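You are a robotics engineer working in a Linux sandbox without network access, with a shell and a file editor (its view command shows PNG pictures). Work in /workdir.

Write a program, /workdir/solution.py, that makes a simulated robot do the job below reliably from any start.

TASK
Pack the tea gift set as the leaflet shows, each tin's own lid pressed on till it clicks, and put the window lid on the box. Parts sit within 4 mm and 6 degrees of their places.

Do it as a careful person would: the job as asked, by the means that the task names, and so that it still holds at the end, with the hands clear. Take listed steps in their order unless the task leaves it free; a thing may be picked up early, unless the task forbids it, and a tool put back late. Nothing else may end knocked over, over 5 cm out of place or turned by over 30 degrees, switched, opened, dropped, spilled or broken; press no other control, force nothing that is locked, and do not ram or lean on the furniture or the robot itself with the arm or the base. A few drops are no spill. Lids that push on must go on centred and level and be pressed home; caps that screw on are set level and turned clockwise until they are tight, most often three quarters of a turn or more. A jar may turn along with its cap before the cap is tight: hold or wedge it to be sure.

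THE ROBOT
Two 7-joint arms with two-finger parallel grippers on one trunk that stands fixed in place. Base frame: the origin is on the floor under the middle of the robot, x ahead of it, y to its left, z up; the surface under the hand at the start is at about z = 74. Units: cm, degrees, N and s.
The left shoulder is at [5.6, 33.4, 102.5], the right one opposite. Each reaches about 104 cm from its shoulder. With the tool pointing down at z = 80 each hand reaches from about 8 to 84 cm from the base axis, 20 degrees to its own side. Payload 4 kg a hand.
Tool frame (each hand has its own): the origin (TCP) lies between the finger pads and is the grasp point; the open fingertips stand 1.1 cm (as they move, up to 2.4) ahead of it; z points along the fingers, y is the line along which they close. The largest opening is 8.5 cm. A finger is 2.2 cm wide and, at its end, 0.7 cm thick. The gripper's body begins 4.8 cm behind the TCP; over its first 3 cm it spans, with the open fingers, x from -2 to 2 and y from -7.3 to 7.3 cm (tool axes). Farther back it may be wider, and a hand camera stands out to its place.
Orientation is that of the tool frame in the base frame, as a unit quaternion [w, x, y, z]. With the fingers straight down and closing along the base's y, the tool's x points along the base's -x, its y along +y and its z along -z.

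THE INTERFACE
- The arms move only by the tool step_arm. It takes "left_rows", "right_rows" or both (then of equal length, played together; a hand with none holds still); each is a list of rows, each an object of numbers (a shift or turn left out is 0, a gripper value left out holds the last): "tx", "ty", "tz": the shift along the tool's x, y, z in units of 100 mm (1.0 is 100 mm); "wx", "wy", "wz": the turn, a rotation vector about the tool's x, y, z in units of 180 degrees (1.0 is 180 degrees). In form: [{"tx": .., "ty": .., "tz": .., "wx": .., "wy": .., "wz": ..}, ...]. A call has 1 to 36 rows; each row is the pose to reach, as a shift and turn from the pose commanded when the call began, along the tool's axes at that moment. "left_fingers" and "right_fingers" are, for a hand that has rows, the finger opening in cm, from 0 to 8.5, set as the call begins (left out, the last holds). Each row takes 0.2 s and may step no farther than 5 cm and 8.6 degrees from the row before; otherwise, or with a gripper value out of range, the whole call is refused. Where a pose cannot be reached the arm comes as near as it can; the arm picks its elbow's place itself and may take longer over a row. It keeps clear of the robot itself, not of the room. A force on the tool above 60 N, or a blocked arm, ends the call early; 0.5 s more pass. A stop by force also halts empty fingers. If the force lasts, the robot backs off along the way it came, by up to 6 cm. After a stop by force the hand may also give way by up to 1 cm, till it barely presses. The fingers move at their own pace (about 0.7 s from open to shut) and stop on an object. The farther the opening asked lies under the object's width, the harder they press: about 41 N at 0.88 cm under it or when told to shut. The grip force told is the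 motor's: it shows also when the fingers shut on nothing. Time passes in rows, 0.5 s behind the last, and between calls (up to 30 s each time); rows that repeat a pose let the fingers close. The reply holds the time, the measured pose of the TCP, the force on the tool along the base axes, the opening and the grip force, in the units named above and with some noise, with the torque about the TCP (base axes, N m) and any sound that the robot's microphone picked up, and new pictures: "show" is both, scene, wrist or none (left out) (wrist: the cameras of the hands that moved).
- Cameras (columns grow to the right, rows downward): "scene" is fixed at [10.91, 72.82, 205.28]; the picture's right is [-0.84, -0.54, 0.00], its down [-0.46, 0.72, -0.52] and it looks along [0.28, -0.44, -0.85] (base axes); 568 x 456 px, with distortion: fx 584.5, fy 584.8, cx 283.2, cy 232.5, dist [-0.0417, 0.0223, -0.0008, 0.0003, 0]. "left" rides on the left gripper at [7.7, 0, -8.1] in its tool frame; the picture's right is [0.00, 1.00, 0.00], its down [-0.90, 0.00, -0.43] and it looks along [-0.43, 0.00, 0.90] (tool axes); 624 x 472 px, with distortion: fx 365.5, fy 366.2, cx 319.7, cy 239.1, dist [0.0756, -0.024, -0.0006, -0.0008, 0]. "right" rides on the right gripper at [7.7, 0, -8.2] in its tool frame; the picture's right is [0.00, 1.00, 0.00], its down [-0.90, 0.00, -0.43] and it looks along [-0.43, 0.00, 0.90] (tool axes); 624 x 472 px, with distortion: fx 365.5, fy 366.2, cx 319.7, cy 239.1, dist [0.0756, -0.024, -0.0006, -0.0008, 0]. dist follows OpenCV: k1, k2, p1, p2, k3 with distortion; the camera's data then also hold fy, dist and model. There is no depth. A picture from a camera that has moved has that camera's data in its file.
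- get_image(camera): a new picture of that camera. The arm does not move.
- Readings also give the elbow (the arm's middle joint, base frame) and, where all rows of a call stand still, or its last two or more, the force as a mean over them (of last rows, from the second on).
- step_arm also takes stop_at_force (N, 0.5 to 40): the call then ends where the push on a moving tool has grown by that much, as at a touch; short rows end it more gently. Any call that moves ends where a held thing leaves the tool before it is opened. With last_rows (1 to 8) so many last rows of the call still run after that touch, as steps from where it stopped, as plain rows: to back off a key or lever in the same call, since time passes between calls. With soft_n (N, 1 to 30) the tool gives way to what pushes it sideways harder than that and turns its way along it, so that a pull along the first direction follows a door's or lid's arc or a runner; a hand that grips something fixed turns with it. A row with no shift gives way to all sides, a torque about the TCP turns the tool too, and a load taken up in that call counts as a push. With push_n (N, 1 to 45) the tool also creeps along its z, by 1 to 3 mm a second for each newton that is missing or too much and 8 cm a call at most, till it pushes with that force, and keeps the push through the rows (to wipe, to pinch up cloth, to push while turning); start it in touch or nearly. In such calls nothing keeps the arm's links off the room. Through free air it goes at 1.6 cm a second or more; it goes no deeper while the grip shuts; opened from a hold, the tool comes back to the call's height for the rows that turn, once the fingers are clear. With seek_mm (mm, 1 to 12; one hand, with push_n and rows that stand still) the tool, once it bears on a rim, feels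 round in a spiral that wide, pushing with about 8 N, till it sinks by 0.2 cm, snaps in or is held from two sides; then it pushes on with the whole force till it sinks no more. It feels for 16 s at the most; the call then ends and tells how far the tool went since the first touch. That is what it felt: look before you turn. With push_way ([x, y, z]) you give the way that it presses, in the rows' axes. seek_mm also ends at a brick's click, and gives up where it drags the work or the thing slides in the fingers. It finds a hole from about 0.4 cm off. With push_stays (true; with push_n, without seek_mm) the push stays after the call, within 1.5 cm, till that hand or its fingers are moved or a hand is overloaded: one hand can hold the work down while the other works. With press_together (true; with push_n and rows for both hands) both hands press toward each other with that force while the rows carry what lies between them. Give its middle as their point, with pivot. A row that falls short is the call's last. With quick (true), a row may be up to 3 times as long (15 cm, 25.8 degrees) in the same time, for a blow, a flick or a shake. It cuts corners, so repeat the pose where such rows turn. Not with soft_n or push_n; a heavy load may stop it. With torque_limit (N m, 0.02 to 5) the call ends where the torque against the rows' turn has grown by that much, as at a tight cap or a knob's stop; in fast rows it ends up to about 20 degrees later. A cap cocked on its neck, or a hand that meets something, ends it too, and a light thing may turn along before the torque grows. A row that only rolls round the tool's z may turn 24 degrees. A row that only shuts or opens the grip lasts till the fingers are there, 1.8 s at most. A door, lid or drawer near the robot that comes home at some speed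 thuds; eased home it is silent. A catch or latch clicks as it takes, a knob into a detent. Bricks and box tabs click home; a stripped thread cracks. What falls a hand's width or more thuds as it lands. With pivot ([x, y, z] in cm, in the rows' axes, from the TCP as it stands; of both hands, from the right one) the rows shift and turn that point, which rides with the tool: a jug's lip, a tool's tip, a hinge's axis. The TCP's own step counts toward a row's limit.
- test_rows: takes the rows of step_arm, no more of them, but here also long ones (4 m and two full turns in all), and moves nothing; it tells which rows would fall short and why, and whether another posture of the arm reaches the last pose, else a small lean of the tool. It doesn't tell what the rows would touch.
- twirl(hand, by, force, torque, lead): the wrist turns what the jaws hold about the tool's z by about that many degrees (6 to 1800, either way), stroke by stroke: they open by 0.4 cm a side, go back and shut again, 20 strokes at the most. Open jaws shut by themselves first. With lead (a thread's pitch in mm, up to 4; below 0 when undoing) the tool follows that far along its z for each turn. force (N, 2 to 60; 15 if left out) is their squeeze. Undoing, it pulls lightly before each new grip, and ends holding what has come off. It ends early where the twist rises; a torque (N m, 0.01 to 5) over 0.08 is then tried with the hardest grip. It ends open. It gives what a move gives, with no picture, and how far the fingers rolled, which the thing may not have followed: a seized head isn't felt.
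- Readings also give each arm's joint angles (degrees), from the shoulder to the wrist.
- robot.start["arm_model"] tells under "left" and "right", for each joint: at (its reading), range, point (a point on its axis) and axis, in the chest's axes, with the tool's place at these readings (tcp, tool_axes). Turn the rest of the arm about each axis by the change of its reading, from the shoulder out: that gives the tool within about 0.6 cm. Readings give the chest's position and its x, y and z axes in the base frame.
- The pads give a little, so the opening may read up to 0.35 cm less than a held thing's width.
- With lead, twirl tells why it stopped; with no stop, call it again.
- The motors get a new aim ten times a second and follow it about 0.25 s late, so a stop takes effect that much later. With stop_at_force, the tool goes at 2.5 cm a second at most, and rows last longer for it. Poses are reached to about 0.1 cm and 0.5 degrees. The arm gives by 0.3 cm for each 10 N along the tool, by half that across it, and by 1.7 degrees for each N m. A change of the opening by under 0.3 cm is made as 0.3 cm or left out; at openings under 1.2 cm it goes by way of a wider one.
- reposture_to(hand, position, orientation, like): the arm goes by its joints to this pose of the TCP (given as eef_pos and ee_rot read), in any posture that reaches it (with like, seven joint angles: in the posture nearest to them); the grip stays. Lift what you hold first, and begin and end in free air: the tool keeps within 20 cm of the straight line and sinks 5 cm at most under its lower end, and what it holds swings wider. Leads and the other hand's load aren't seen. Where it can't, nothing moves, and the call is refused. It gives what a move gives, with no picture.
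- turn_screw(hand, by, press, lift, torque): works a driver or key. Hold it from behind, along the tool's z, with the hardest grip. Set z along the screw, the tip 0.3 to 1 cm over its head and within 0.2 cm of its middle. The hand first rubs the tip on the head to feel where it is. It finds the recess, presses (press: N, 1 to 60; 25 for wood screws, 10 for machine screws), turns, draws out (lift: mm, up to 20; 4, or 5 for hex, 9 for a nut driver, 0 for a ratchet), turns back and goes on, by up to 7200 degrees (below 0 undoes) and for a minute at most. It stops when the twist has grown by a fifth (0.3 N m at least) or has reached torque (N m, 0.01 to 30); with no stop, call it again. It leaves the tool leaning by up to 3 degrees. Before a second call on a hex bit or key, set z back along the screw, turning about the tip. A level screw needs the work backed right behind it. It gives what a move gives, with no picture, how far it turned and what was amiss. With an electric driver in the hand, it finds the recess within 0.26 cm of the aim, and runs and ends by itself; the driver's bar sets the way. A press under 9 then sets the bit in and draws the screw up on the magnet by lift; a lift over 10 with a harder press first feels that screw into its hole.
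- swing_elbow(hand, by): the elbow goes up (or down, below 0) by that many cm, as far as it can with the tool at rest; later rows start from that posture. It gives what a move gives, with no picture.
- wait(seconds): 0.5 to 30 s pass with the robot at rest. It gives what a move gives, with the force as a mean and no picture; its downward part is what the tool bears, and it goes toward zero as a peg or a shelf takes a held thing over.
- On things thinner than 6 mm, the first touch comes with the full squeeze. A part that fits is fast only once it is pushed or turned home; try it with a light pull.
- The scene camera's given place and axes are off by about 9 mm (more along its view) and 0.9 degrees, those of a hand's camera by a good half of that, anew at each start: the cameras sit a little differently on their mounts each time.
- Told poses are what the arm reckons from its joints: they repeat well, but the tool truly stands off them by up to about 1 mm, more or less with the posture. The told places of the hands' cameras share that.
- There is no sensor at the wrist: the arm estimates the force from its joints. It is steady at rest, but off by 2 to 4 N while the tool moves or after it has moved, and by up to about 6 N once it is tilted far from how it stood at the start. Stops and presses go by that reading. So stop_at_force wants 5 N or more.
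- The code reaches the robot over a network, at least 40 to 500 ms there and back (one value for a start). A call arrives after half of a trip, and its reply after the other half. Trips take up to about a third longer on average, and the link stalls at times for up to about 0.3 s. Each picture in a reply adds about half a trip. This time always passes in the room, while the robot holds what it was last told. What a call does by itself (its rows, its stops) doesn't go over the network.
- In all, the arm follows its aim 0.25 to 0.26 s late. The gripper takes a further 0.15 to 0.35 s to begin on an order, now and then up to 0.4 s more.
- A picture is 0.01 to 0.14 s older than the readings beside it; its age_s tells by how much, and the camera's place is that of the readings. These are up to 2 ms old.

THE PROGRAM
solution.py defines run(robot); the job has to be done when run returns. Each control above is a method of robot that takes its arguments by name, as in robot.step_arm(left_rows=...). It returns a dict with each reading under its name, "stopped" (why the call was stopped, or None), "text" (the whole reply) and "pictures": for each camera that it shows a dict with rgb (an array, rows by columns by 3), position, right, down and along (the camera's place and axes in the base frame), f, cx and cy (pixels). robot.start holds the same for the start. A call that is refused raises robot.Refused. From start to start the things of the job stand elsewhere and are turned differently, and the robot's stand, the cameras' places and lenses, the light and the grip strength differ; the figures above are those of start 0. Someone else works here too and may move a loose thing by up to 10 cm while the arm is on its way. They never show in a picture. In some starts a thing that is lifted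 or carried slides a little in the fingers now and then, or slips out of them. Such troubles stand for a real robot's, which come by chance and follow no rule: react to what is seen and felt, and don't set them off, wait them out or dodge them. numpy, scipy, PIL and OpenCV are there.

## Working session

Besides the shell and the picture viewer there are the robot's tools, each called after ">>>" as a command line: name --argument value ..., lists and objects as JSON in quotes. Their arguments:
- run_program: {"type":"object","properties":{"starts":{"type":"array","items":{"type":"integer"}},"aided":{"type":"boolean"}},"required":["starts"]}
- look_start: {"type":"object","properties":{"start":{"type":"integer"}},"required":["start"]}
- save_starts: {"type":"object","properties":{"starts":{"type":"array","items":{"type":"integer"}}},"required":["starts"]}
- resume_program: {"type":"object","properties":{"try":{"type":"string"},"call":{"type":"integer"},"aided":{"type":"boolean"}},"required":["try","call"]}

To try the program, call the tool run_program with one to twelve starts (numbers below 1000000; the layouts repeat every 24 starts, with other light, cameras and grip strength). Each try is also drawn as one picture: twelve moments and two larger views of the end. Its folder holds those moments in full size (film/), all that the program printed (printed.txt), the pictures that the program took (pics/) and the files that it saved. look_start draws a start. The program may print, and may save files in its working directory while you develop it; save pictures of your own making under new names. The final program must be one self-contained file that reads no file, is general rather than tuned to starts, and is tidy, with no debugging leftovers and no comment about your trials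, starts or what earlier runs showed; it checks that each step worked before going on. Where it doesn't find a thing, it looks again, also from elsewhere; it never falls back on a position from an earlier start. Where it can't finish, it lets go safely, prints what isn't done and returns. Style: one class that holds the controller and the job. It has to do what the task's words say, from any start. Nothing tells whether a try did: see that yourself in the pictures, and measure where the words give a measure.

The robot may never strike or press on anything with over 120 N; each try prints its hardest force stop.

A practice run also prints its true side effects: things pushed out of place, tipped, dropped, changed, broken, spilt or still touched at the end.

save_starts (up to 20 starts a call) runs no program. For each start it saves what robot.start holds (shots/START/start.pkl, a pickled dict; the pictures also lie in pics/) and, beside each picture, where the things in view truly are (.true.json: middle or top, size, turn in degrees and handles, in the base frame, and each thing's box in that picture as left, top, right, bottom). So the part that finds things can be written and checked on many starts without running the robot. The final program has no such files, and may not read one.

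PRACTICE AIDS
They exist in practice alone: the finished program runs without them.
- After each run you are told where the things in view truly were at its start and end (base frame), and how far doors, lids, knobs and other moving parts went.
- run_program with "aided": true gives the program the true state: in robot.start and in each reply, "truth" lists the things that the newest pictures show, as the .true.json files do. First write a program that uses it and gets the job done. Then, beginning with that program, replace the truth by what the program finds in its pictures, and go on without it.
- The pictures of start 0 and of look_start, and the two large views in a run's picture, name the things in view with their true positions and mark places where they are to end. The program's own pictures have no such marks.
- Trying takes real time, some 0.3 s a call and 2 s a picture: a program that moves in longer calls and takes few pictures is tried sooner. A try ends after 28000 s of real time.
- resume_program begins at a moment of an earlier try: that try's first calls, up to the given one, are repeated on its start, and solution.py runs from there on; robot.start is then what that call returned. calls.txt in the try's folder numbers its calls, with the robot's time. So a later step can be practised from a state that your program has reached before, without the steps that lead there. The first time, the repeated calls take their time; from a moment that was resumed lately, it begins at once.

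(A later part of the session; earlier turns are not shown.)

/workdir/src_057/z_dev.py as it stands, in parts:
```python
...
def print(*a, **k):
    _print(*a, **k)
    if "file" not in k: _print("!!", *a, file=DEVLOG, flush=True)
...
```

```bash
cd /workdir && sed -n 1130,1480p solution.py
```

```text
                       if cv2.pointPolygonTest(cv2.convexHull(places), (x, y), True) > -1.5]

    def search(self, part):
        self.take_stock(self.look_round(), lost=part)
        if part.pose is None:
            raise RuntimeError("it wasn't found")

    def inspect(self, parts):
        """Looks at packed parts from two sides; what doesn't sit at its place counts as loose again."""
        hand = self.working
        across = SIDE[hand] * (yaw_of(self.box.pose) - azimuth(hand, self.box.pose)) % 180 - 90
        views = [self.look_at(hand, raised(self.box.pose, RIM_HEIGHT), across, tilt, 28) for tilt in (0, 50)]
        for part in parts:
            turns = (0, 0, 0) if part.kind in ROUND else (0, 5 if part is self.scoop else 2, 2)
            found = fit_widely(views, part.kind, part.pose, (0.5, 0.5, 0.5, *turns))
            too_high = (apply(found.pose, BODY[part.kind]) - apply(part.pose, BODY[part.kind]))[:, 2].max()
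            seen = found.quality > 0.45 and looks_like(part, views, found.pose)
            if not seen or apart(found.pose, part.pose) > 0.7 or too_high > 0.45:
                print(f"{part.name}: it doesn't sit at its place")
                part.packed, part.pose = False, found.pose if seen else None

    # ------------------------------------------------------------------------------ handling

    def place_of(self, part):
        return self.box.pose @ upright(*part.pocket, SEAT_HEIGHT[part.kind])

    def move_box(self, pose):
        self.box.pose = pose
        for part in self.parts:
            if part.packed:
                part.pose = self.place_of(part)

    def plan(self, part, target=None):
        """The hand and hold with which a part is best taken from where it is and put at the target, or None."""
        obstacles, plans = self.obstacles(but=part), []
        for hand, hold in itertools.product(SIDE, holds_for(part)):
            cost, pose = best_variant(hand, part.kind, part.pose, hold, hold.width + 1.6, obstacles)
            if cost < np.inf and target is not None:
                cost += best_variant(hand, part.kind, target, hold, hold.width + 0.5, obstacles)[0]
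            plans.append(Record(hand=hand, hold=hold, pose=pose, cost=cost + hold.cost))
        return min((plan for plan in plans if plan.cost < np.inf), key=lambda plan: plan.cost, default=None)

    def take(self, part, plan):
        """Looks at a part from close above, grips it and makes sure that it is held."""
        hand, hold = plan.hand, plan.hold
        self.travel(hand, self.aloft(plan.pose @ hold.tool), fingers=hold.width + 1.6, look=True)
        views = [self.view(hand)]
        span = (0, 0, 0, 0 if part.kind in ROUND else 3) if flat_on_table(part.kind, plan.pose) else (0.3, 2, 2, 3)
        found = fit_widely(views, part.kind, plan.pose, (0.8, 0.8, *span), level_axes(part.kind, plan.pose))
        if found.quality < (0.42 if looks_like(part, views, found.pose) else 0.75):
            raise RuntimeError("it isn't where it was")
        part.pose = found.pose
        self.glide(hand, self.aloft(part.pose @ hold.tool))
        if self.lower(hand, part.pose @ hold.tool):
            raise RuntimeError("the fingers met something")
        soft = part.kind == "foam"
        self.play(hand, [self.aim[hand]] * 4, fingers=hold.width - (1.8 if soft else 0.95), look=True)
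        # The fingers centre and align the part; only the misses along their faces remain.
        miss = inv(part.pose @ hold.tool) @ self.tool(hand)
        hold.tool = hold.seen = hold.tool @ frame(miss[:3, 3] * (1, 0, 1), turn_of(miss) * (0, 1, 0))
        self.load = Record(part=part, hand=hand, hold=hold)
        seen = self.sight_load(self.view(hand))
        filled = soft or abs(self.gap(hand) - hold.width) < 0.4
        if not filled or seen is None or norm((inv(seen) @ hold.tool)[:3, 3]) > 0.7:
            self.release(1.6)
            raise RuntimeError("the fingers didn't get it well")
        small = part.kind not in ("foam", "cover")
        hold.tool, hold.seen = hold.tool @ frame((0, (inv(hold.tool) @ seen)[1, 3], 0)) if small else seen, seen

    def sight_load(self, view):
        """The tool's pose in the frame of the held part as a picture shows it, or None."""
        part, hand, hold = self.load.part, self.load.hand, self.load.hold
        pads = apply(hold.seen, (0, 0, 1.5))
        centre = upright(*pads[:2], FOAM_HEIGHT if part.kind == "foam" else pads[2], yaw_of(hold.seen))
        squash = strained(1 - self.gap(hand) / hold.width if part.kind == "foam" else 0)
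        guess = self.tool(hand) @ inv(hold.seen) @ centre @ squash @ inv(centre)
        found = fit_widely([view], part.kind, guess, SLIDE[part.kind], centre)
        if found.quality < 0.38:
            return None
        # A squashed thing keeps its size across the squash, which tells how far from the camera it is.
        pose, eye = found.pose @ centre, view.camera[:3, 3]
        pose[:3, :3], strain = polar(pose[:3, :3])
        pose[:3, 3] = eye + (pose[:3, 3] - eye) / np.linalg.eigvalsh(strain[:2, :2])[-1]
        return centre @ inv(pose) @ self.tool(hand)

    def follow_load(self, view):
        """Notes how the held part has slid in the fingers since it was last seen."""
        part, hand, hold = self.load.part, self.load.hand, self.load.hold
        seen = self.sight_load(view)
        if seen is not None:
            slide = seen @ inv(hold.seen)
            if norm(apply(slide, BODY[part.kind]) - BODY[part.kind], axis=1).max() > 0.12:
                hold.tool, hold.seen = slide @ hold.tool, seen
        part.pose = self.tool(hand) @ inv(hold.tool)
        return seen is not None

    def target_edges(self, part):
        """The edges, in the box's frame, of what a part goes into or onto."""
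        if part.kind in ("foam", "cover"):
            return edges_of("box", None, None)
        if part.kind == "lid":
            return edge(*ring((2.3,), 5.2, part.pocket))
        return pocket_edges(part.kind, part.pocket, SEAT_HEIGHT["foam"] + FOAM_HEIGHT)

    def vantage(self, goal, view, tool):
        """A pose above the goal, shifted so that the camera sees past its load where that goes.

        `view` was taken with the load in hand and the tool at `tool`.
        """
        part, hand = self.load.part, self.load.hand
        view, edges = past(view, [part]), self.target_edges(part)
        shifts = grid(-12, 12, -12, 12, 1.5).reshape(-1, 3)
        poses = np.array([shifted(self.aloft(goal), shift) for shift in shifts])
        points = np.array([apply(tool @ inv(pose) @ self.box.pose, edges[:, :3]) for pose in poses])
        seen = sample(cv2.erode(view.clear, np.ones((25, 25)), borderValue=0), project(view, points))
        fixing = np.linalg.eigvalsh(np.einsum("pe,ei,ej->pij", seen, edges[:, 3:5], edges[:, 3:5]))[:, 0]
        room = clearance(poses, self.spheres(hand), self.obstacles(but=part))
        costs = (0.5 * np.minimum(strain(hand, poses), 99) + 99 * (room < 0.3) + 0.12 * norm(shifts, axis=1)
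                 - 5 * np.sqrt(np.maximum(fixing, 0) / (fixing.max() + 1e-6)))
        return poses[np.argmin(costs)]

    def measure_target(self, view):
        """Measures the box and, from the place's own edges, the pose at which the load is to end."""
        part = self.load.part
        standing = [other for other in self.parts if other.packed and other is not self.foam]
        edges = [edges_of("box", None, None)]
        if self.foam.packed:
            edges += [self.target_edges(other) for other in self.parts
                      if other.kind in POCKET_SIZE and not other.packed]
        box = fit_widely([past(view, [part, *standing])], np.vstack(edges), self.box.pose, (0.8, 0.8, 0, 0, 0, 3))
        if box.quality < 0.5:
            raise RuntimeError("the box isn't where it was")
        self.move_box(box.pose)
        if part.kind in ("foam", "cover"):
            return self.place_of(part)
        view = past(view, [part, *(other for other in standing if other.pocket != part.pocket)])
        if part.kind == "lid":
            tin = self.tins[part.tea]
            near = fit([view], "tin", tin.pose, (0.2, 0.2, 0, 0, 0, 0))
            near.pose = near.pose @ inv(tin.pose) @ box.pose
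        else:
            near = fit([view], self.target_edges(part), box.pose,
                       (0.2, 0.2, 0, 0, 0, 1 if part.kind == "scoop" else 0), upright(*part.pocket, 0))
        if near.quality < 0.3:
            raise RuntimeError("its place isn't free")
        return near.pose @ upright(*part.pocket, SEAT_HEIGHT[part.kind])

    def dip_foam(self, target):
        """Slides the foam into the box, one end first. Tells whether that end got past the rim."""
        hand, hold = self.load.hand, self.load.hold
        end, rim = np.sign(hold.tool[0, 0]), RIM_HEIGHT - SEAT_HEIGHT["foam"]
        over = end_first(target, end, rim + 0.5) @ hold.tool
        for pose in (self.aloft(over), raised(over, 0.5), over):
            self.glide(hand, pose)
        self.play(hand, [raised(over, -drop) for drop in (0.3, 0.6, 0.8, 1, 1.1, 1.1)], look=True)
        if not self.follow_load(self.view(hand)):
            raise RuntimeError("it doesn't sit well in the fingers")
        corners = apply(inv(target) @ self.foam.pose, [(13.6 * end, 6.7, 0), (13.6 * end, -6.7, 0)])
        if corners[:, 2].max() > rim - 0.25:
            return False
        self.feel_along(hand, [pose @ hold.tool for pose in (
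            end_first(target, end, 1.8), end_first(target, end, 0.5), raised(target, 0.5))])
        return True

    def slide_scoop(self, target):
        """Lowers the scoop short of its slot and slides it up to the slot's far end. Gives the target from there."""
        hand, along = self.load.hand, self.box.pose[:3, 0]
        short = shifted(target @ self.load.hold.tool, -0.35 * along)
        self.glide(hand, self.aloft(short))
        self.lower(hand, raised(short, 0.2))
        self.feel_along(hand, [shifted(self.aim[hand], 0.6 * along)])
        return shifted(target, 0.2 * along)

    def put_in(self):
        """Carries the load to its place in the box, lowers it till it sits and lets it go."""
        part, hand, hold = self.load.part, self.load.hand, self.load.hold
        gripped, tool = self.view(hand), self.tool(hand)
        target = best_variant(hand, part.kind, self.place_of(part), hold, hold.width + 0.5, self.obstacles(part))[1]
        turn = inv(self.place_of(part)) @ target
        vantage = self.vantage(target @ hold.tool, gripped, tool)
        for nudge in (0, 0.12, -0.12, 0.24, -0.24)[:5 if part is self.foam else 3]:
            self.travel(hand, vantage, look=True)
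            view = self.view(hand)
            if not self.follow_load(view):
                raise RuntimeError("it doesn't sit well in the fingers")
            target = self.measure_target(view) @ turn
            across = target[:3, 1] if part is self.foam else np.cross((target @ hold.tool)[:3, 1], (0, 0, -1))
            tried = shifted(target, nudge * across)
            if part is self.foam:
                if not self.dip_foam(tried):
                    continue
            elif part is self.scoop:
                tried = self.slide_scoop(tried)
            else:
                self.glide(hand, self.aloft(tried @ hold.tool))
            self.lower(hand, raised(tried @ hold.tool, -0.35), look=True)
            self.follow_load(self.view(hand))
            if part.pose[2, 3] - target[2, 3] < 0.4 * LEDGE_HEIGHT[part.kind]:
                self.release(0.5)
                part.pose = target
                return
        raise RuntimeError("it doesn't go into its place")

    def release(self, play):
        hand, width = self.load.hand, self.load.hold.width
        self.load = None
        self.play(hand, [self.aim[hand]] * 4, fingers=width + play)

    def hand_over(self):
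        """Passes an upturned lid to the other hand, which takes it from its top; the hands face each other."""
        lid, giver, given = self.load.part, self.load.hand, self.load.hold
        taker, taken = next(hand for hand in SIDE if hand != giver), next(holds("lid"))
        meeting = frame(MEETING_PLACE) @ tool_axes(90 * SIDE[giver], 90)
        self.travel(giver, parked(giver))
        self.glide(giver, meeting @ inv(taken.tool) @ upright(0, 0, 0, 105 * SIDE[giver]) @ given.tool)
        self.working = taker
        self.glide(taker, meeting @ frame((0, 0, -6)), fingers=7)
        self.glide(taker, meeting)
        self.play(taker, [self.aim[taker]] * 4, fingers=taken.width - 0.95)
        self.release(2)
        self.glide(giver, self.aim[giver] @ frame((0, 0, -6)))
        self.park(giver)
        self.working = taker
        if abs(self.gap(taker) - taken.width) > 0.4:
            raise RuntimeError("the other hand didn't get it")
        self.load, lid.pose = Record(part=lid, hand=taker, hold=taken), self.tool(taker) @ inv(taken.tool)

    def onward(self, part, poses):
        """For each pose on the table, the cost of the best way to take a part from there to its place."""
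        obstacles, costs = self.obstacles(but=part), np.full(len(poses), np.inf)
        for hand, hold in itertools.product(SIDE, holds(part.kind)):
            cost = best_variant(hand, part.kind, self.place_of(part), hold, hold.width + 0.5, obstacles)[0] + hold.cost
            if cost < np.inf:
                costs = np.minimum(costs, cost + effort(hand, poses @ hold.tool, hold.width + 1.6, obstacles))
        return costs

    def set_down(self):
        """Puts the load on a free piece of the table, from where it is easily packed."""
        part, hand, hold = self.load.part, self.load.hand, self.load.hold
        lean, obstacles = rested(part.kind, hold.lean, 0), self.obstacles(but=part)
        places = np.array([upright(x, y, TABLE_Z, yaw) for x, y in self.ground for yaw in range(0, 360, 30)])
        places = places[np.isfinite(strain(hand, places @ lean @ hold.tool))
                        & (outside(apply(inv(self.box.pose), places[:, :3, 3]), footprint("box")) > 0)]
        spots = places @ lean
        room = clearance(spots @ hold.tool, self.spheres(hand), obstacles)
        costs = (effort(hand, spots @ hold.tool, hold.width + 1.6, obstacles) + 4 * np.maximum(2.5 - room, 0)
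                 + 0.4 * np.minimum(self.onward(part, places), 30)
                 + 0.1 * norm(spots[:, :2, 3] - self.box.pose[:2, 3], axis=1))
        for _ in range(3):
            spot = spots[np.argmin(costs)]
            self.travel(hand, self.aloft(spot @ hold.tool))
            self.lower(hand, raised(spot @ hold.tool, -0.3))
            if self.tool(hand)[2, 3] - (spot @ hold.tool)[2, 3] < 0.9:
                break
            costs += 99 * (norm(spots[:, :2, 3] - spot[:2, 3], axis=1) < 8)
        self.release(1.6)
        part.pose = None if toppled(part.pose) else spot

    def press(self, lid, hand):
        """Presses a lid down with the shut fingers, harder and harder, till it clicks."""
        self.rise(hand)
        top = raised(lid.pose, height("lid"))
        options = []
        for tilt in (0, 7, 14, 21, 28):
            tip = Record(tool=tool_axes(0, tilt) @ frame((0.9 * (tilt > 0), 0, -tip_reach(0))))
            cost, pose = best_variant(hand, "lid", top, tip, 0, self.obstacles(lid))
            options.append((cost + 0.1 * tilt, pose @ tip.tool))
        goal = min(options, key=lambda option: option[0])[1]
        self.travel(hand, self.aloft(goal), fingers=0)
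        self.play(hand, [self.aim[hand]] * 2)
        self.lower(hand, raised(goal, -0.5))
        touch = self.aim[hand]
        for depth in np.arange(1, 4.6, 0.5):
            if self.clicked or self.reply[f"{hand}_ft_force"][2] > 45:
                break
            self.play(hand, [raised(touch, 0.25 - depth), raised(touch, -depth)])
        if not self.clicked:
            raise RuntimeError("it didn't click")

    def fetch(self, part):
        """Takes a part so that it can be put in; by way of the table if it has fallen or no hand can do both."""
        for _ in range(4):
            if part.pose is None:
                self.search(part)
            plan = self.plan(part, self.place_of(part)) if on_table(part.pose) else None
            if plan:
                return self.take(part, plan)
            plan = self.plan(part)
            if plan is None:
                raise RuntimeError("no hand reaches it")
            self.take(part, plan)
            if upturned(part.kind, plan.pose):
                self.hand_over()
            self.set_down()
        raise RuntimeError("no hand reaches both it and its place")

    def pack(self, part):
        for _ in range(ATTEMPTS):
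            try:
                self.fetch(part)
                self.clicked = False
                self.put_in()
                if part.kind == "lid":
                    self.press(part, self.working)
                part.packed = True
                return
            except RuntimeError as trouble:
                print(f"{part.name}: {trouble}")
                if self.load:
                    self.set_down()
                part.pose = None
        raise RuntimeError(f"the {part.name} couldn't be packed")

    def pack_all(self, parts, shown):
        """Packs parts in their order, till those that show from outside are seen at their places."""
        for _ in range(4):
            for part in parts:
                if not part.packed:
                    self.pack(part)
            self.inspect(shown)
            if all(part.packed for part in parts):
                return
        raise RuntimeError("not everything stays in its place")

    def withdraw(self):
        """Sets down what is still held and takes the hand away."""
        try:
            if self.load:
                self.set_down()
            if self.working:
                self.park(self.working)
        except RuntimeError as trouble:
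            print(f"While withdrawing: {trouble}")

    def run(self):
        try:
            self.survey()
            self.pack_all(self.parts[:-1], shown=[*self.cups, self.scoop])
            self.pack_all([self.cover], shown=[self.cover])
        except RuntimeError as trouble:
            print(f"Stopped: {trouble}")
        self.withdraw()
        missing = [part.name for part in self.parts if not part.packed]
        print(f"Not packed: {', '.join(missing)}" if missing else "The set is packed and closed.")


def run(robot):
    TeaSetPacker(robot).run()
```

```bash
cd /workdir && ls runs/058_start340 && ls runs/058_start340/pics | tail -8 && tail -5 runs/058_start340/printed.txt && cat meas.py | head -60
```

```text
calls.txt
film
film.png
pics
printed.txt
solution.py
245_right.json
245_right.png
247_right.json
247_right.png
250_right.json
250_right.png
251_right.json
251_right.png
The set is packed and closed.
import pickle,cv2,numpy as np
from scipy.spatial.transform import Rotation as Rot
from scipy.optimize import least_squares
from scipy.ndimage import map_coordinates,gaussian_filter1d
np.set_printoptions(precision=3,suppress=True,linewidth=150)
S=pickle.load(open('runs/005_start4/shots.pkl','rb'))
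def pic(i): return S[i][2]['pictures'][S[i][1]]
def cam(p,cal):
    A=np.c_[p['right'],p['down'],p['along']]
    return p['position']+A@cal[:3], A@Rot.from_rotvec(cal[3:6],degrees=True).as_matrix()
def proj(p,cal,P):
    o,A=cam(p,cal); c=(P-o)@A
    x,y=c[...,0]/c[...,2],c[...,1]/c[...,2]; k1,k2,p1,p2,_=p['dist']; r=np.minimum(x*x+y*y,1.6); g=1+k1*r+k2*r*r
    return np.stack([(x*g+2*p1*x*y+p2*(r+2*x*x))*p['f']+p['cx'],(y*g+p1*(r+2*y*y)+2*p2*x*y)*p['fy']+p['cy']],-1)
def rect(a,b,z,cx=0,cy=0,n=25):
    t=np.linspace(-.92,.92,n); o=np.ones(n); P=[];N=[]
    for s in(1,-1):
        P+=[np.c_[cx+t*a,cy+s*b*o,z*o],np.c_[cx+s*a*o,cy+t*b,z*o]]; N+=[np.c_[0*o,s*o,0*o],np.c_[s*o,0*o,0*o]]
    return np.vstack(P),np.vstack(N)
def circ(r,z,cx=0,cy=0,n=40):
    t=np.arange(n)*2*np.pi/n; N=np.c_[np.cos(t),np.sin(t),0*t]
    return N*r+[cx,cy,z],N
def place(PN,q):
    R=Rot.from_euler('z',q[2],degrees=True).as_matrix()
    return PN[0]@R.T+[q[0],q[1],74],PN[1]@R.T
def search(p,cal,P,N,w,chan,kind,width=0.3):
    im=p['rgb'].astype(float)@np.array(chan)
    ds=0.02; s=np.arange(-w-width,w+width+1e-6,ds)
    T=np.cross(N,[0,0,1.]); T[np.linalg.norm(T,axis=1)<.1]=0
    U=proj(p,cal,P[:,None]+s[None,:,None]*N[:,None])
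    pr=map_coordinates(im,[U[...,1],U[...,0]],order=1,cval=np.nan)
    g=gaussian_filter1d(pr,1.5,axis=1,order=1)
    k=int(round(width/2/ds))
    resp=-g*kind if kind else np.roll(g,k,1)-np.roll(g,-k,1)
    resp[:,abs(s)>w]=-1
    ok=~np.isnan(resp).any(1); resp=np.nan_to_num(resp)
    j=resp.argmax(1); ok&=resp.max(1)>0.8
    Q=P+s[j][:,None]*N; u=proj(p,cal,Q); t=proj(p,cal,Q+T*.01)-u; t/=np.linalg.norm(t,axis=1)[:,None]+1e-12
    ok&=~((u[:,1]>300)&((u[:,0]<190)|(u[:,0]>460)))
    return u,np.c_[-t[:,1],t[:,0]],ok
def bundle(x0,feats,ws,prior=None):
    "feats(x)-> list of (i,cal,P,N,chan,kind,width)"
    x=np.array(x0,float)
    for w in ws:
        obs=[search(pic(i),cal,P,N,w,ch,k,wd) for i,cal,P,N,ch,k,wd in feats(x)]
        def f(x,split=False):
            r=[(((proj(pic(F[0]),F[1],F[2])-u)*n).sum(1))[ok] for F,(u,n,ok) in zip(feats(x),obs)]
            return r if split else np.concatenate(r+[(x-x0)*1e-3])
        x=least_squares(f,x,loss='cauchy',f_scale=max(0.5,w*4),x_scale='jac').x
    print('med res',np.array([np.median(abs(r)) if len(r) else 0 for r in f(x,True)])[:24])
    return x
def ortho(i,cal,q,z,a,b,res=0.025):
    X,Y=np.meshgrid(np.arange(-a,a+1e-6,res),np.arange(b,-b-1e-6,-res))
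    P=place((np.stack([X,Y,X*0+z],-1),np.zeros(3)),q)[0]
    U=proj(pic(i),cal,P).astype(np.float32)
    return cv2.remap(pic(i)['rgb'],U[...,0],U[...,1],cv2.INTER_CUBIC)
if __name__=='__main__':
    G=(0.3,1,-0.3)
    def feats(x):
        F=[(i,x[:6],*place(rect(x[12],x[13],4),x[6:9]),G,0,.36) for i in range(0,7)]
```

View /workdir/runs/058_start340/film.png

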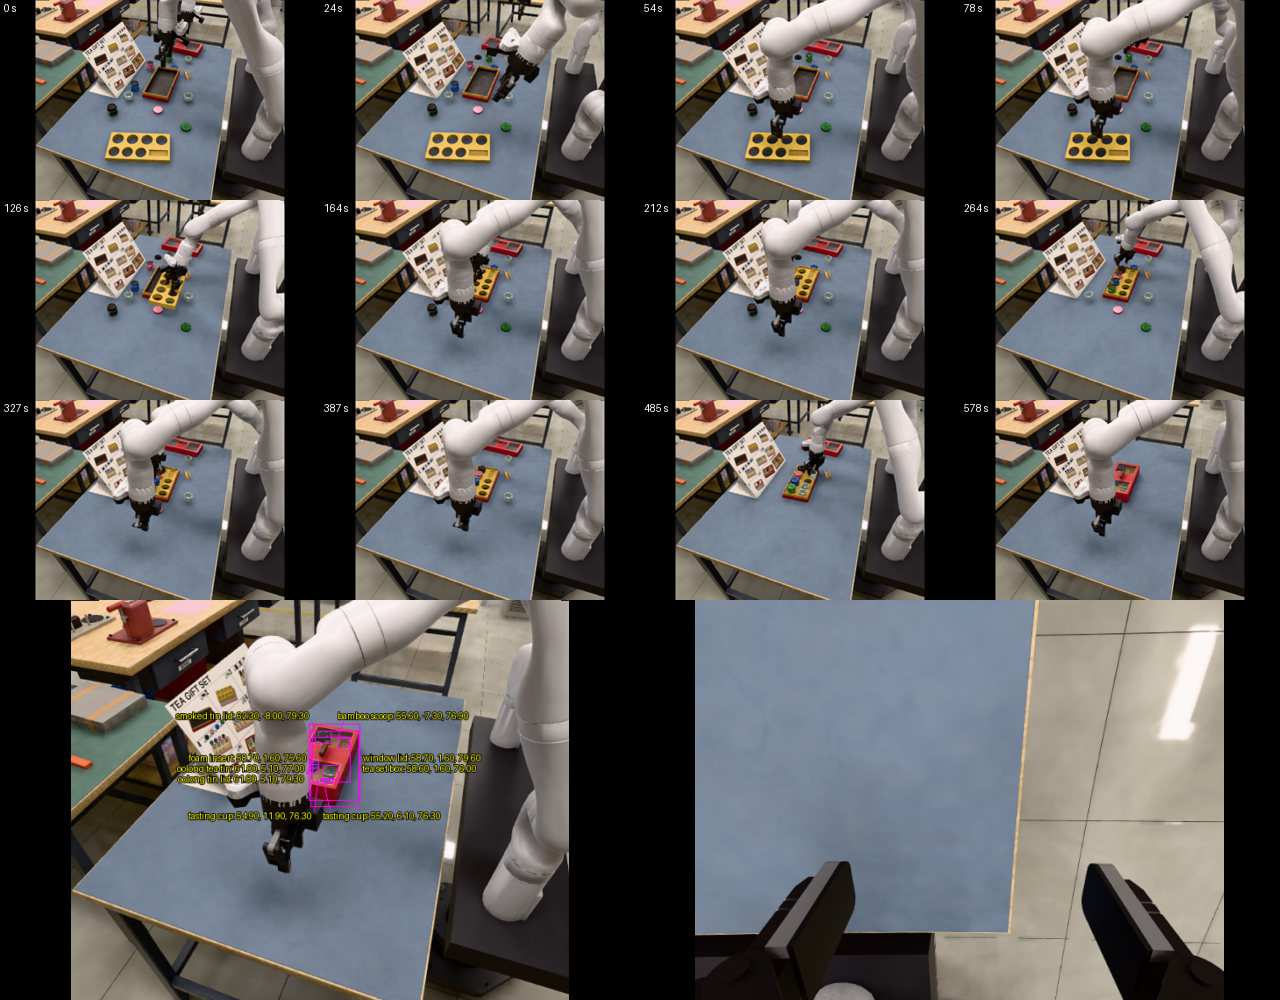

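```bash
cd /workdir && cat > fin_mont.py <<'E'
import glob, cv2, numpy as np, re, os, sys
runs = sorted(sum((glob.glob(f'runs/{r}_start*') for r in sys.argv[1:]), []))
def yellow(f):
    im = cv2.imread(f); h = cv2.cvtColor(im, cv2.COLOR_BGR2HSV)
    return (((h[...,0]>14)&(h[...,0]<34)&(h[...,1]>90)&(h[...,2]>90))).mean()
pre, post = [], []
for r in runs:
    pics = sorted(glob.glob(r+'/pics/*.png'), key=lambda f:int(os.path.basename(f).split('_')[0]))
    txt = open(r+'/printed.txt').read()
    k = -8
    if 'window lid' in txt:
        import json
        cand = []
        for i in range(len(pics)-8, len(pics)-30, -1):
            cand.append((yellow(pics[i]), i))
        k = max(cand)[1] - len(pics)
    for store, f in ((pre, pics[k]), (post, pics[-2])):
        im = cv2.imread(f)[:380]
        im = cv2.resize(im, (420, 256), interpolation=cv2.INTER_AREA)
        cv2.putText(im, r.split('start')[1], (4, 20), 0, 0.7, (255,255,255), 2)
        store.append(im)
for name, store in (('pre', pre), ('post', post)):
    for part in range(0, len(store), 12):
        s = store[part:part+12]
        cv2.imwrite(f'view/fin_{name}{part//12}.png', np.vstack([np.hstack(s[i:i+3]) for i in range(0, 12, 3)]))
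E
python3 fin_mont.py 057 058 && ls view | grep fin_
```

```text
fin_post0.png
fin_post1.png
fin_pre0.png
fin_pre1.png
```

View /workdir/view/fin_pre0.png

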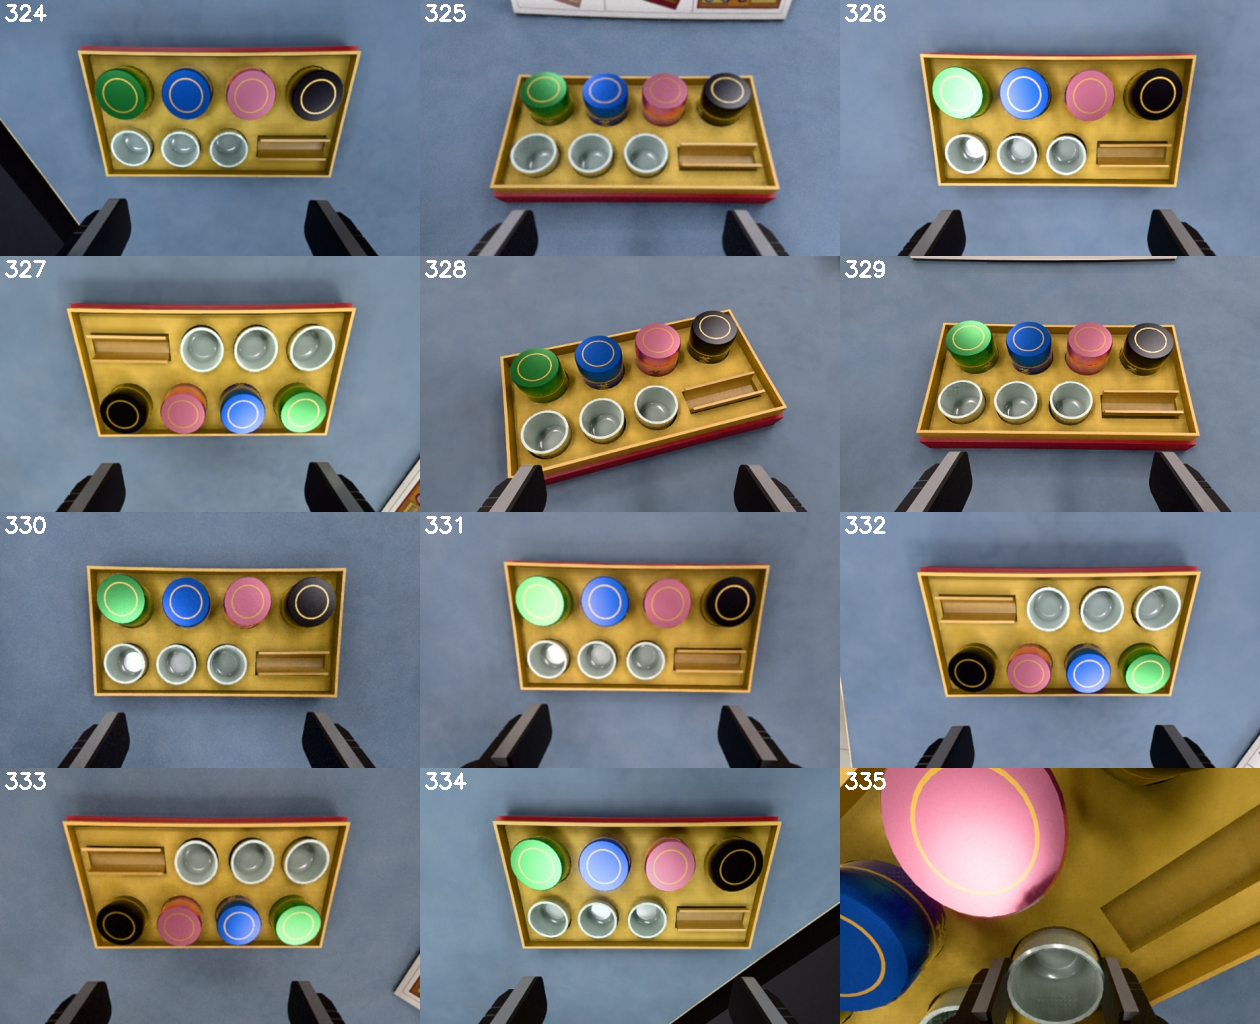

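View /workdir/view/fin_pre1.png

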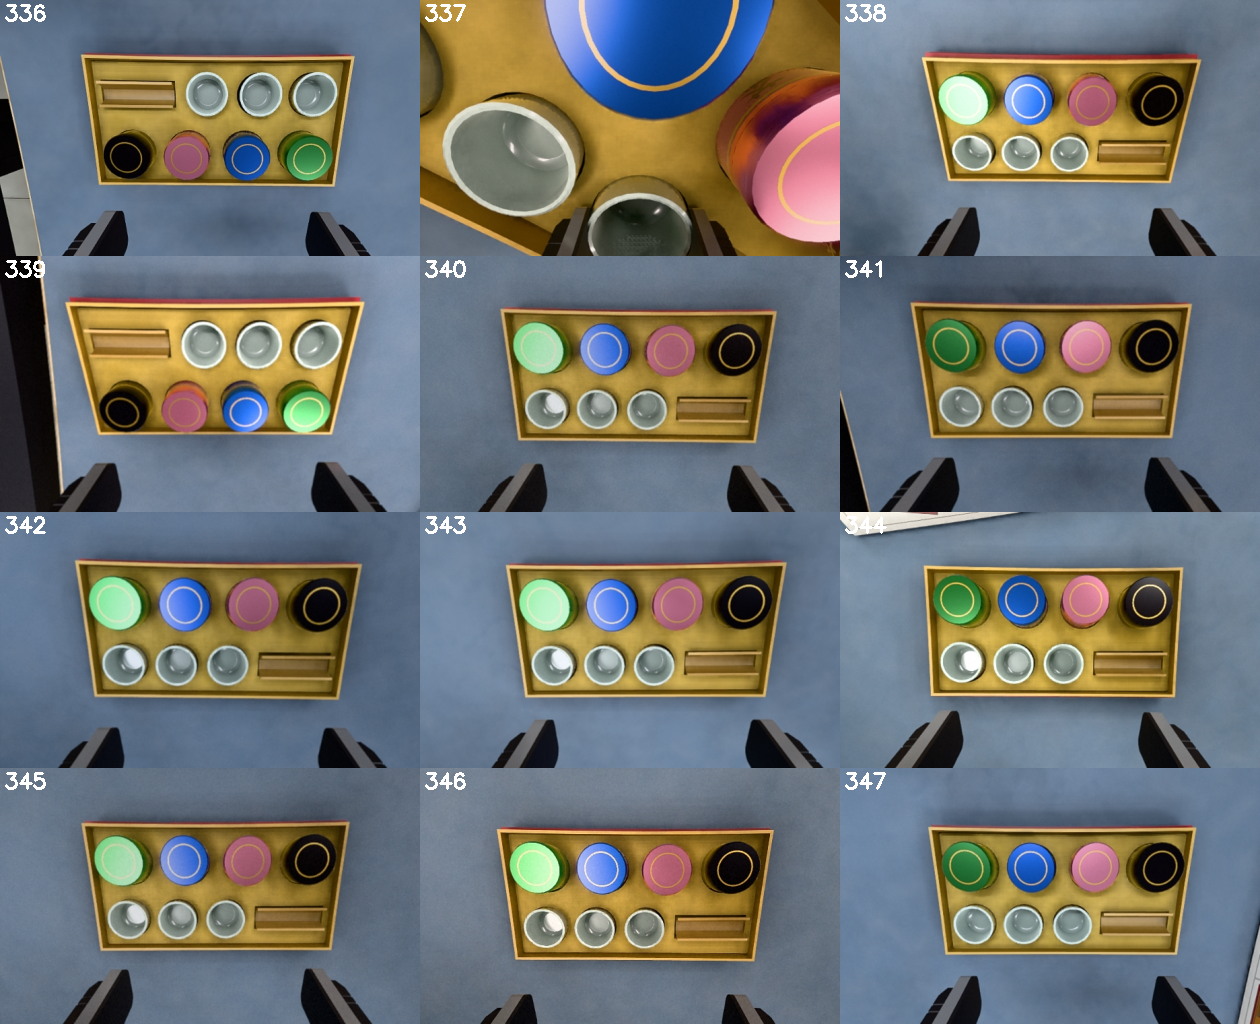

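View /workdir/view/fin_post0.png

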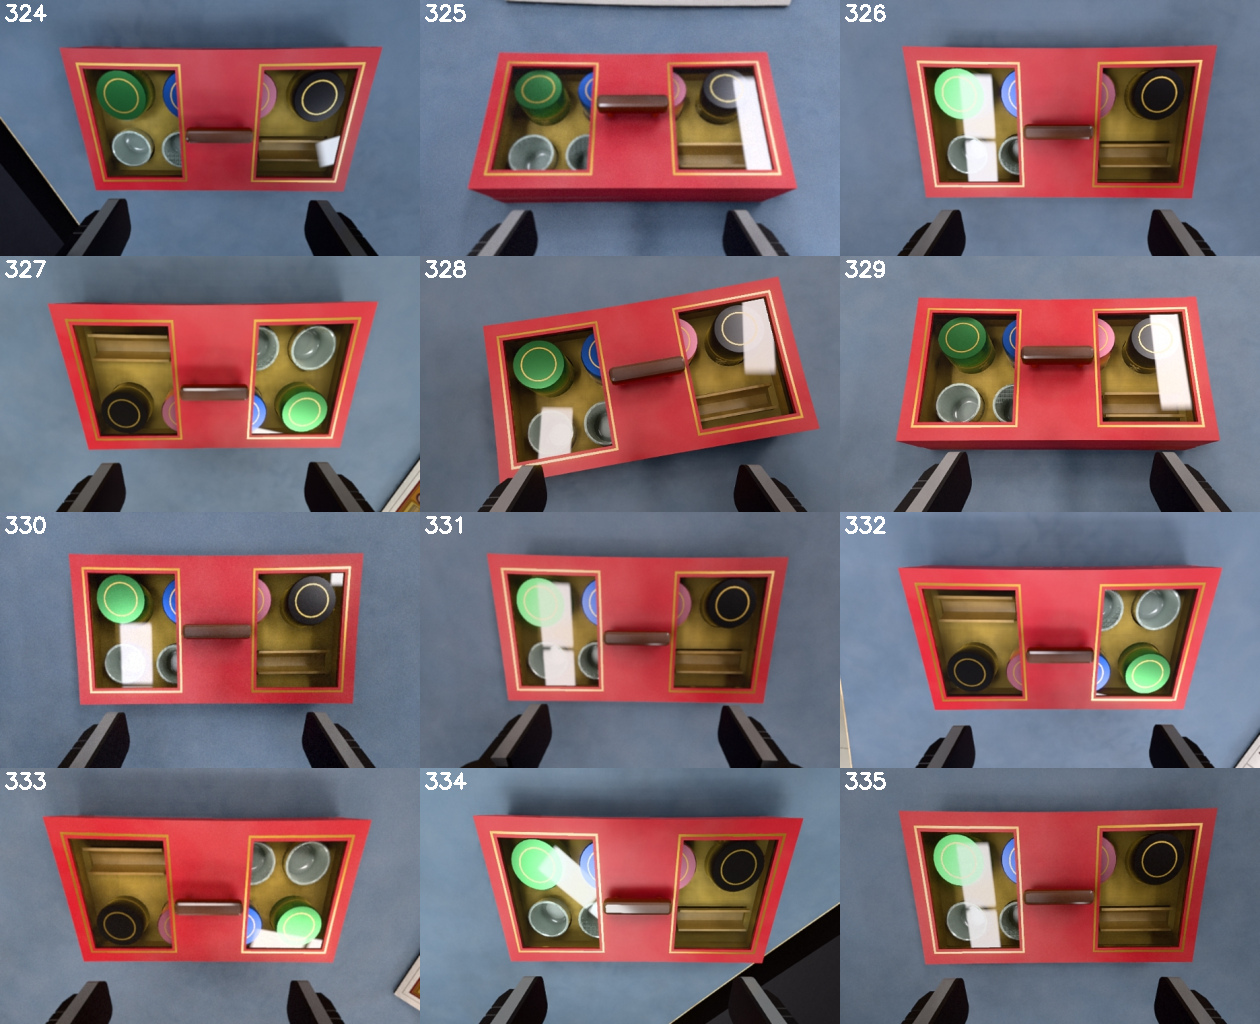

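View /workdir/view/fin_post1.png

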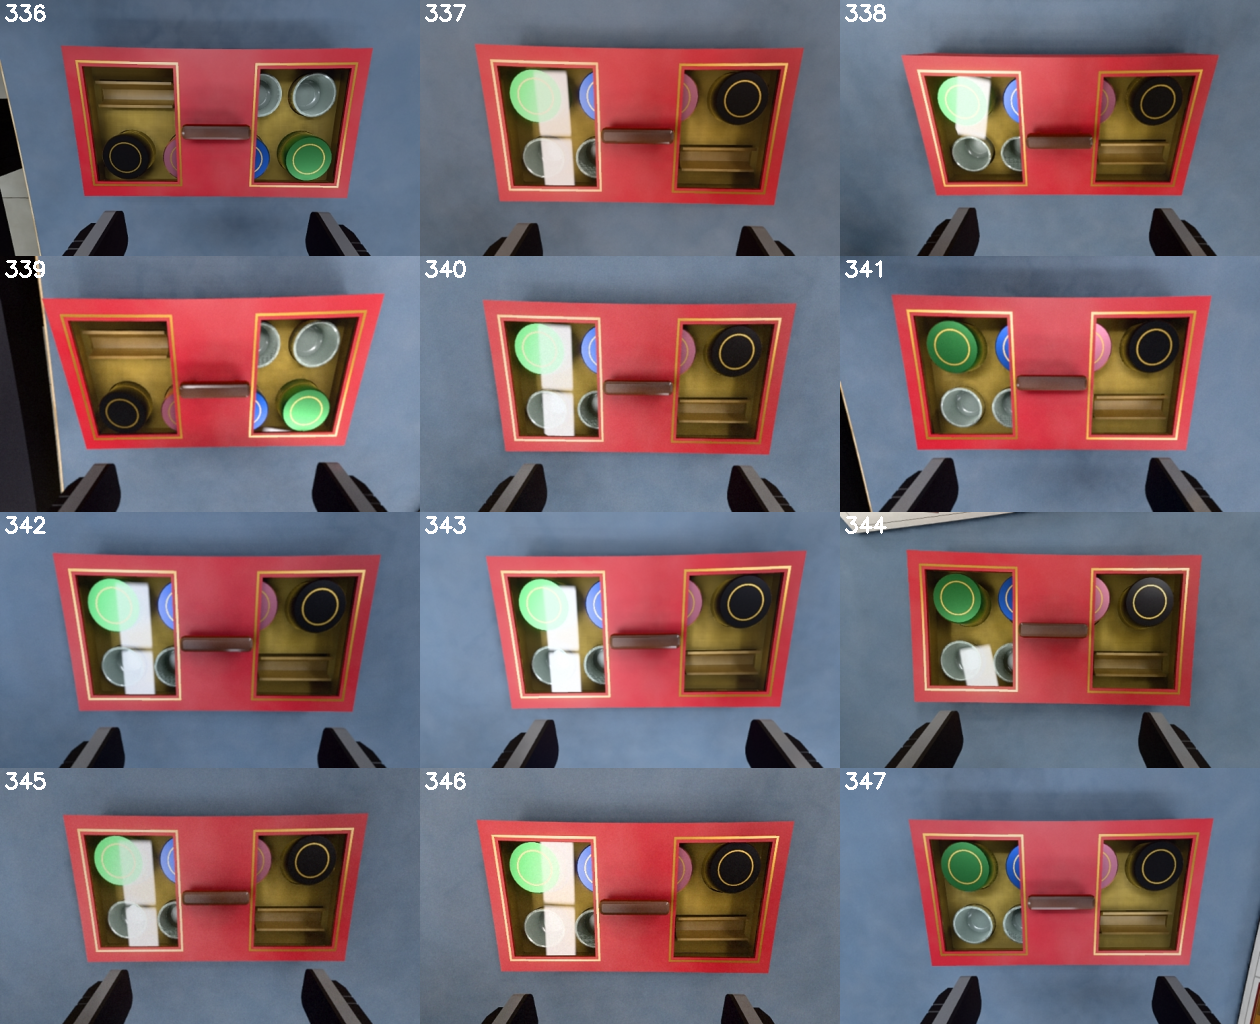

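```bash
cd /workdir && cat > fin_meas.py <<'E'
import numpy as np
# start: box(x,y,yaw) foam(x,y,yaw) cover(x,y,yaw) scoop(x,y,yaw)|None, lids J O R S (None if hidden), cups
D = {
324: ((46.8,-3.7,161),(46.9,-3.8,-19),(46.8,-3.7,161),None,[(38.4,2.5),(44.7,.4),(50.9,-1.7),(57.2,-4)],[(35.9,-3.5)]),
325: ((58,.4,-90),(58.1,.4,-90),(58.1,.3,-90),(54.8,-8.5,90),[(61.3,10.3),(61.4,3.7),(61.4,-2.8),(61.5,-9.5)],[(54.6,10.8),(54.7,5),(54.8,-.8)]),
326: ((63.7,-3,-89),(63.8,-3,-89),(63.7,-3,-89),(60.5,-12,-89),[(67,6.9),(67.1,.4),(67,-6.2),(67.2,-12.9)],[(60.4,-4.1),(60.3,7.3),(60.3,1.5)]),
327: ((48.2,-6.7,14),(48.3,-6.8,-166),(48.2,-6.7,15),(38.8,-5.7,-166),[(58.7,-7.4),(52.3,-9.1),(45.8,-10.7),(39.5,-12.4)],[(57.5,-1),(51.8,-2.4),(46.3,-3.8)]),
328: ((50,.2,-79),(50,.1,-79),(50.1,.2,101),(48.3,-9.2,-79),[(51.3,10.6),(52.6,4.1),(53.9,-2.4),(55.2,-8.9)],[(47,-1.6),(45.9,4.1),(44.8,9.7)]),
329: ((56.3,-4.9,-91),(56.4,-5,-91),(56.3,-4.9,89),(52.9,-13.9,-91),[(59.7,4.8),(59.7,-1.7),(59.6,-8.4),(59.3,-15)],[(53.1,-.4),(53.2,5.4),(53,-6.3)]),
330: ((59.2,7.5,-89),(59.3,7.4,-89),(59.2,7.5,91),(56.1,-1.5,91),[(62.4,17.4),(62.4,10.7),(62.5,4.3),(62.5,-2.4)],[(55.7,12),(55.7,17.8),(55.8,6.2)]),
331: ((58.8,6.8,-89),(58.9,6.8,-89),(58.9,6.8,91),(55.6,-2.1,-90),[(61.9,16.9),(62.1,10.2),(62,3.6),(62.2,-3)],[(55.5,11.4),(55.4,17.3)]),
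332: ((52.3,5.1,-167),(52.3,5.2,-167),(52.4,5.1,13),(42.9,6.5,13),[(62.7,4.3),(56.3,2.9),(49.7,1.4),(43.4,0)],[(56,9.6),(50.4,8.3),(61.6,11)]),
333: ((54.4,2.4,-169),(54.4,2.4,-169),(54.4,2.5,11),None,[(64.8,1.2),(58.4,0),(51.8,-1.4),(45.4,-2.5)],[(64,7.7),(52.6,5.4),(58.4,6.6)]),
334: ((40.8,-3,-137),(40.8,-3.1,-137),(40.8,-3,43),(32,-6.7,-137),[(50.3,1.3),(45.5,-3.2),(40.6,-7.6),(35.8,-12.1)],[(41.9,2.5),(37.7,-1.5),(46.1,6.3)]),
335: ((58.2,-2.1,-92),(58.3,-2.2,-92),(58.3,-2.1,88),(54.6,-10.9,88),[(61.8,7.6),(61.6,1),(61.3,-5.5),(61.1,-12.1)],[(55.3,8.4),(55,2.5)]),
336: ((50.6,7.4,0),(50.6,7.3,-180),(50.6,7.4,0),(41.7,10.6,-180),[(60.6,4.1),(54,4),(47.3,4),(40.8,4.1)],[(49.5,10.7),(55.3,10.7),(61.1,10.7)]),
337: ((57.9,3.4,-90),(58,3.3,-90),(57.9,3.5,-90),(54.5,-5.5,-90),[(61.2,13.3),(61.3,6.7),(61.2,.1),(61.1,-6.5)],[(54.6,8),(54.6,2.3),(54.6,13.8)]),
338: ((51,3.1,102),(51.1,3,-78),(51,3.1,-78),(49.7,-6.4,102),[(52.1,13.4),(53.6,7),(54.9,.6),(56.3,-5.9)],[(48,1.2),(46.8,7),(45.6,12.6)]),
339: ((39.7,-2.6,11),(39.6,-2.7,-169),(39.7,-2.6,11),(30.2,-1,-169),[(49.9,-4),(43.5,-5.3),(37.1,-6.6),(30.6,-7.8)],[(49.3,2.5),(43.4,1.4),(37.9,.4)]),
340: ((58.6,1.6,-88),(58.7,1.6,-88),(58.7,1.6,-88),(55.6,-7.3,-88),[None,(61.8,5.1),(62,-1.6),(62.3,-8)],[(55.4,.4),(55.2,6.1),(54.9,11.9)]),
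341: ((46.5,11.7,179),(46.6,11.6,-1),(46.4,11.7,-1),(55.4,8.1,-1),[(36.7,15),(43.4,14.8),(50,14.7),(56.6,14.6)],[(47.7,8.3),(41.8,8.3),(36.2,8.5)]),
342: ((59.5,-3.3,-90),(59.5,-3.3,-89),(59.5,-3.3,91),(56.1,-12.3,-89),[(62.6,6.6),(62.6,0),(62.8,-6.7),(62.8,-13.2)],[(56.1,1.3),(56.2,-4.5)]),
343: ((61.2,-.6,-89),(61.3,-.6,-88),(61.3,-.5,-88),(58.3,-9.6,92),[(64.3,9.5),(64.4,2.9),(64.6,-3.7),(64.8,-10.3)],[(57.7,9.8),(57.8,3.9),(57.9,-1.7)]),
344: ((64.8,6.2,-101),(64.8,6.1,-101),(64.8,6.2,-101),(59.8,-2,79),[(69.8,15.3),(68.7,8.8),(67.5,2.3),(66.1,-4.1)],[(62.3,11.3),(63.5,17.1),(61.3,5.7)]),
345: ((64.5,-1.1,-90),(64.6,-1.1,-90),(64.5,-1.1,90),(61.2,-10,-90),[(67.8,8.9),(67.9,2.2),(67.8,-4.4),(67.9,-10.9)],[(61.2,9.3),(61.1,3.5)]),
346: ((59.9,-1.3,-87),(59.9,-1.4,-87),(59.9,-1.3,93),(57,-10.4,-87),[(62.8,8.7),(63.1,2.2),(63.3,-4.4),(63.8,-11)],[(56.1,8.8),(56.3,3.1),(56.6,-2.6)]),
347: ((59.3,-4.2,-179),(59.4,-4.2,1),(59.2,-4.2,1),(68.3,-7.4,-179),[(49.4,-1.2),(56,-1.1),(62.6,-.9),(69.2,-.9)],[(54.9,-7.7),(49.1,-7.9),(60.7,-7.6)]),
}
T=[(-9.9,3.2),(-3.3,3.2),(3.3,3.2),(9.9,3.2)]; C=np.array([(-10.4,-3.4),(-4.6,-3.4),(1.2,-3.4)]); S=(8.8,-3.4)
w=lambda a:abs((a+90)%180-90)
worst=np.zeros(6)
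for k,(b,f,c,s,l,cups) in D.items():
    a=np.radians(f[2]); R=np.array([[np.cos(a),np.sin(a)],[-np.sin(a),np.cos(a)]])
    loc=lambda p:R@(np.array(p[:2])-f[:2])
    n=np.linalg.norm
    row=[n(np.subtract(f[:2],b[:2])), n(np.subtract(c[:2],b[:2])), n(loc(s)-S) if s else 0,
         max(n(loc(p)-t) for p,t in zip(l,T) if p), max(n(loc(p)-C,axis=1).min() for p in cups),
         max(w(f[2]-b[2]),w(c[2]-b[2]),w(s[2]-f[2]) if s else 0)]
    worst=np.maximum(worst,row)
    print(k, np.round(row,2), np.round(loc(s),2) if s else '')
print('worst foam, cover, scoop, tins, cups (cm), turn (deg):', worst.round(2))
E
python3 fin_meas.py; for r in runs/057_* runs/058_*; do echo -n "$r snaps: "; grep -c -i "snap" $r/calls.txt | tr '\n' ' '; grep -c -i "thud" $r/calls.txt; done | head -30; head -5 runs/058_start338/calls.txt; cmp solution.py runs/058_start347/solution.py && echo same
```

```text
324 [0.14 0.   0.   0.22 0.14 0.  ] 
325 [0.1  0.14 0.14 0.2  0.1  0.  ] [ 8.9 -3.3]
326 [0.1  0.   0.15 0.18 0.16 0.  ] [ 8.94 -3.46]
327 [0.14 0.   0.16 0.11 0.14 1.  ] [ 8.95 -3.37]
328 [0.1  0.1  0.04 0.2  0.18 0.  ] [ 8.8  -3.44]
329 [0.14 0.   0.17 0.13 0.16 0.  ] [ 8.96 -3.34]
330 [0.14 0.   0.06 0.18 0.14 0.  ] [ 8.84 -3.35]
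331 [0.1  0.1  0.07 0.16 0.18 1.  ] [ 8.84 -3.45]
332 [0.1  0.1  0.07 0.15 0.16 0.  ] [ 8.87 -3.38]
333 [0.   0.1  0.   0.19 0.13 0.  ] 
334 [0.1  0.   0.1  0.11 0.18 0.  ] [ 8.89 -3.37]
335 [0.14 0.1  0.02 0.14 0.09 0.  ] [ 8.82 -3.39]
336 [0.1  0.   0.14 0.14 0.1  0.  ] [ 8.9 -3.3]
337 [0.14 0.1  0.1  0.14 0.2  0.  ] [ 8.8 -3.5]
338 [0.14 0.   0.13 0.16 0.21 0.  ] [ 8.9  -3.32]
339 [0.14 0.   0.12 0.18 0.19 0.  ] [ 8.9  -3.46]
340 [0.1  0.1  0.02 0.19 0.13 0.  ] [ 8.79 -3.41]
341 [0.14 0.1  0.08 0.07 0.14 0.  ] [ 8.86 -3.35]
342 [0.   0.   0.21 0.16 0.1  1.  ] [ 8.94 -3.56]
343 [0.1  0.14 0.13 0.18 0.22 1.  ] [ 8.89 -3.31]
344 [0.1  0.   0.11 0.19 0.15 0.  ] [ 8.91 -3.36]
345 [0.1  0.   0.1  0.14 0.1  0.  ] [ 8.9 -3.4]
346 [0.1  0.   0.05 0.23 0.18 0.  ] [ 8.84 -3.37]
347 [0.1  0.1  0.06 0.08 0.13 0.  ] [ 8.84 -3.35]
worst foam, cover, scoop, tins, cups (cm), turn (deg): [0.14 0.14 0.21 0.23 0.22 1.  ]
runs/057_start324 snaps: 0 0
runs/057_start325 snaps: 0 0
runs/057_start326 snaps: 0 0
runs/057_start327 snaps: 0 0
runs/057_start328 snaps: 0 0
runs/057_start329 snaps: 0 0
runs/057_start330 snaps: 0 0
runs/057_start331 snaps: 0 0
runs/057_start332 snaps: 0 0
runs/057_start333 snaps: 0 0
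runs/057_start334 snaps: 0 0
runs/057_start335 snaps: 0 0
runs/058_start336 snaps: 0 0
runs/058_start337 snaps: 0 0
runs/058_start338 snaps: 0 0
runs/058_start339 snaps: 0 0
runs/058_start340 snaps: 0 0
runs/058_start341 snaps: 0 0
runs/058_start342 snaps: 0 0
runs/058_start343 snaps: 0 0
runs/058_start344 snaps: 0 0
runs/058_start345 snaps: 0 0
runs/058_start346 snaps: 0 0
runs/058_start347 snaps: 0 0
1 7.2 s reposture_to
2 14.2 s reposture_to
3 18.3 s reposture_to
4 19.4 s step_arm
5 24.7 s reposture_to
same
```

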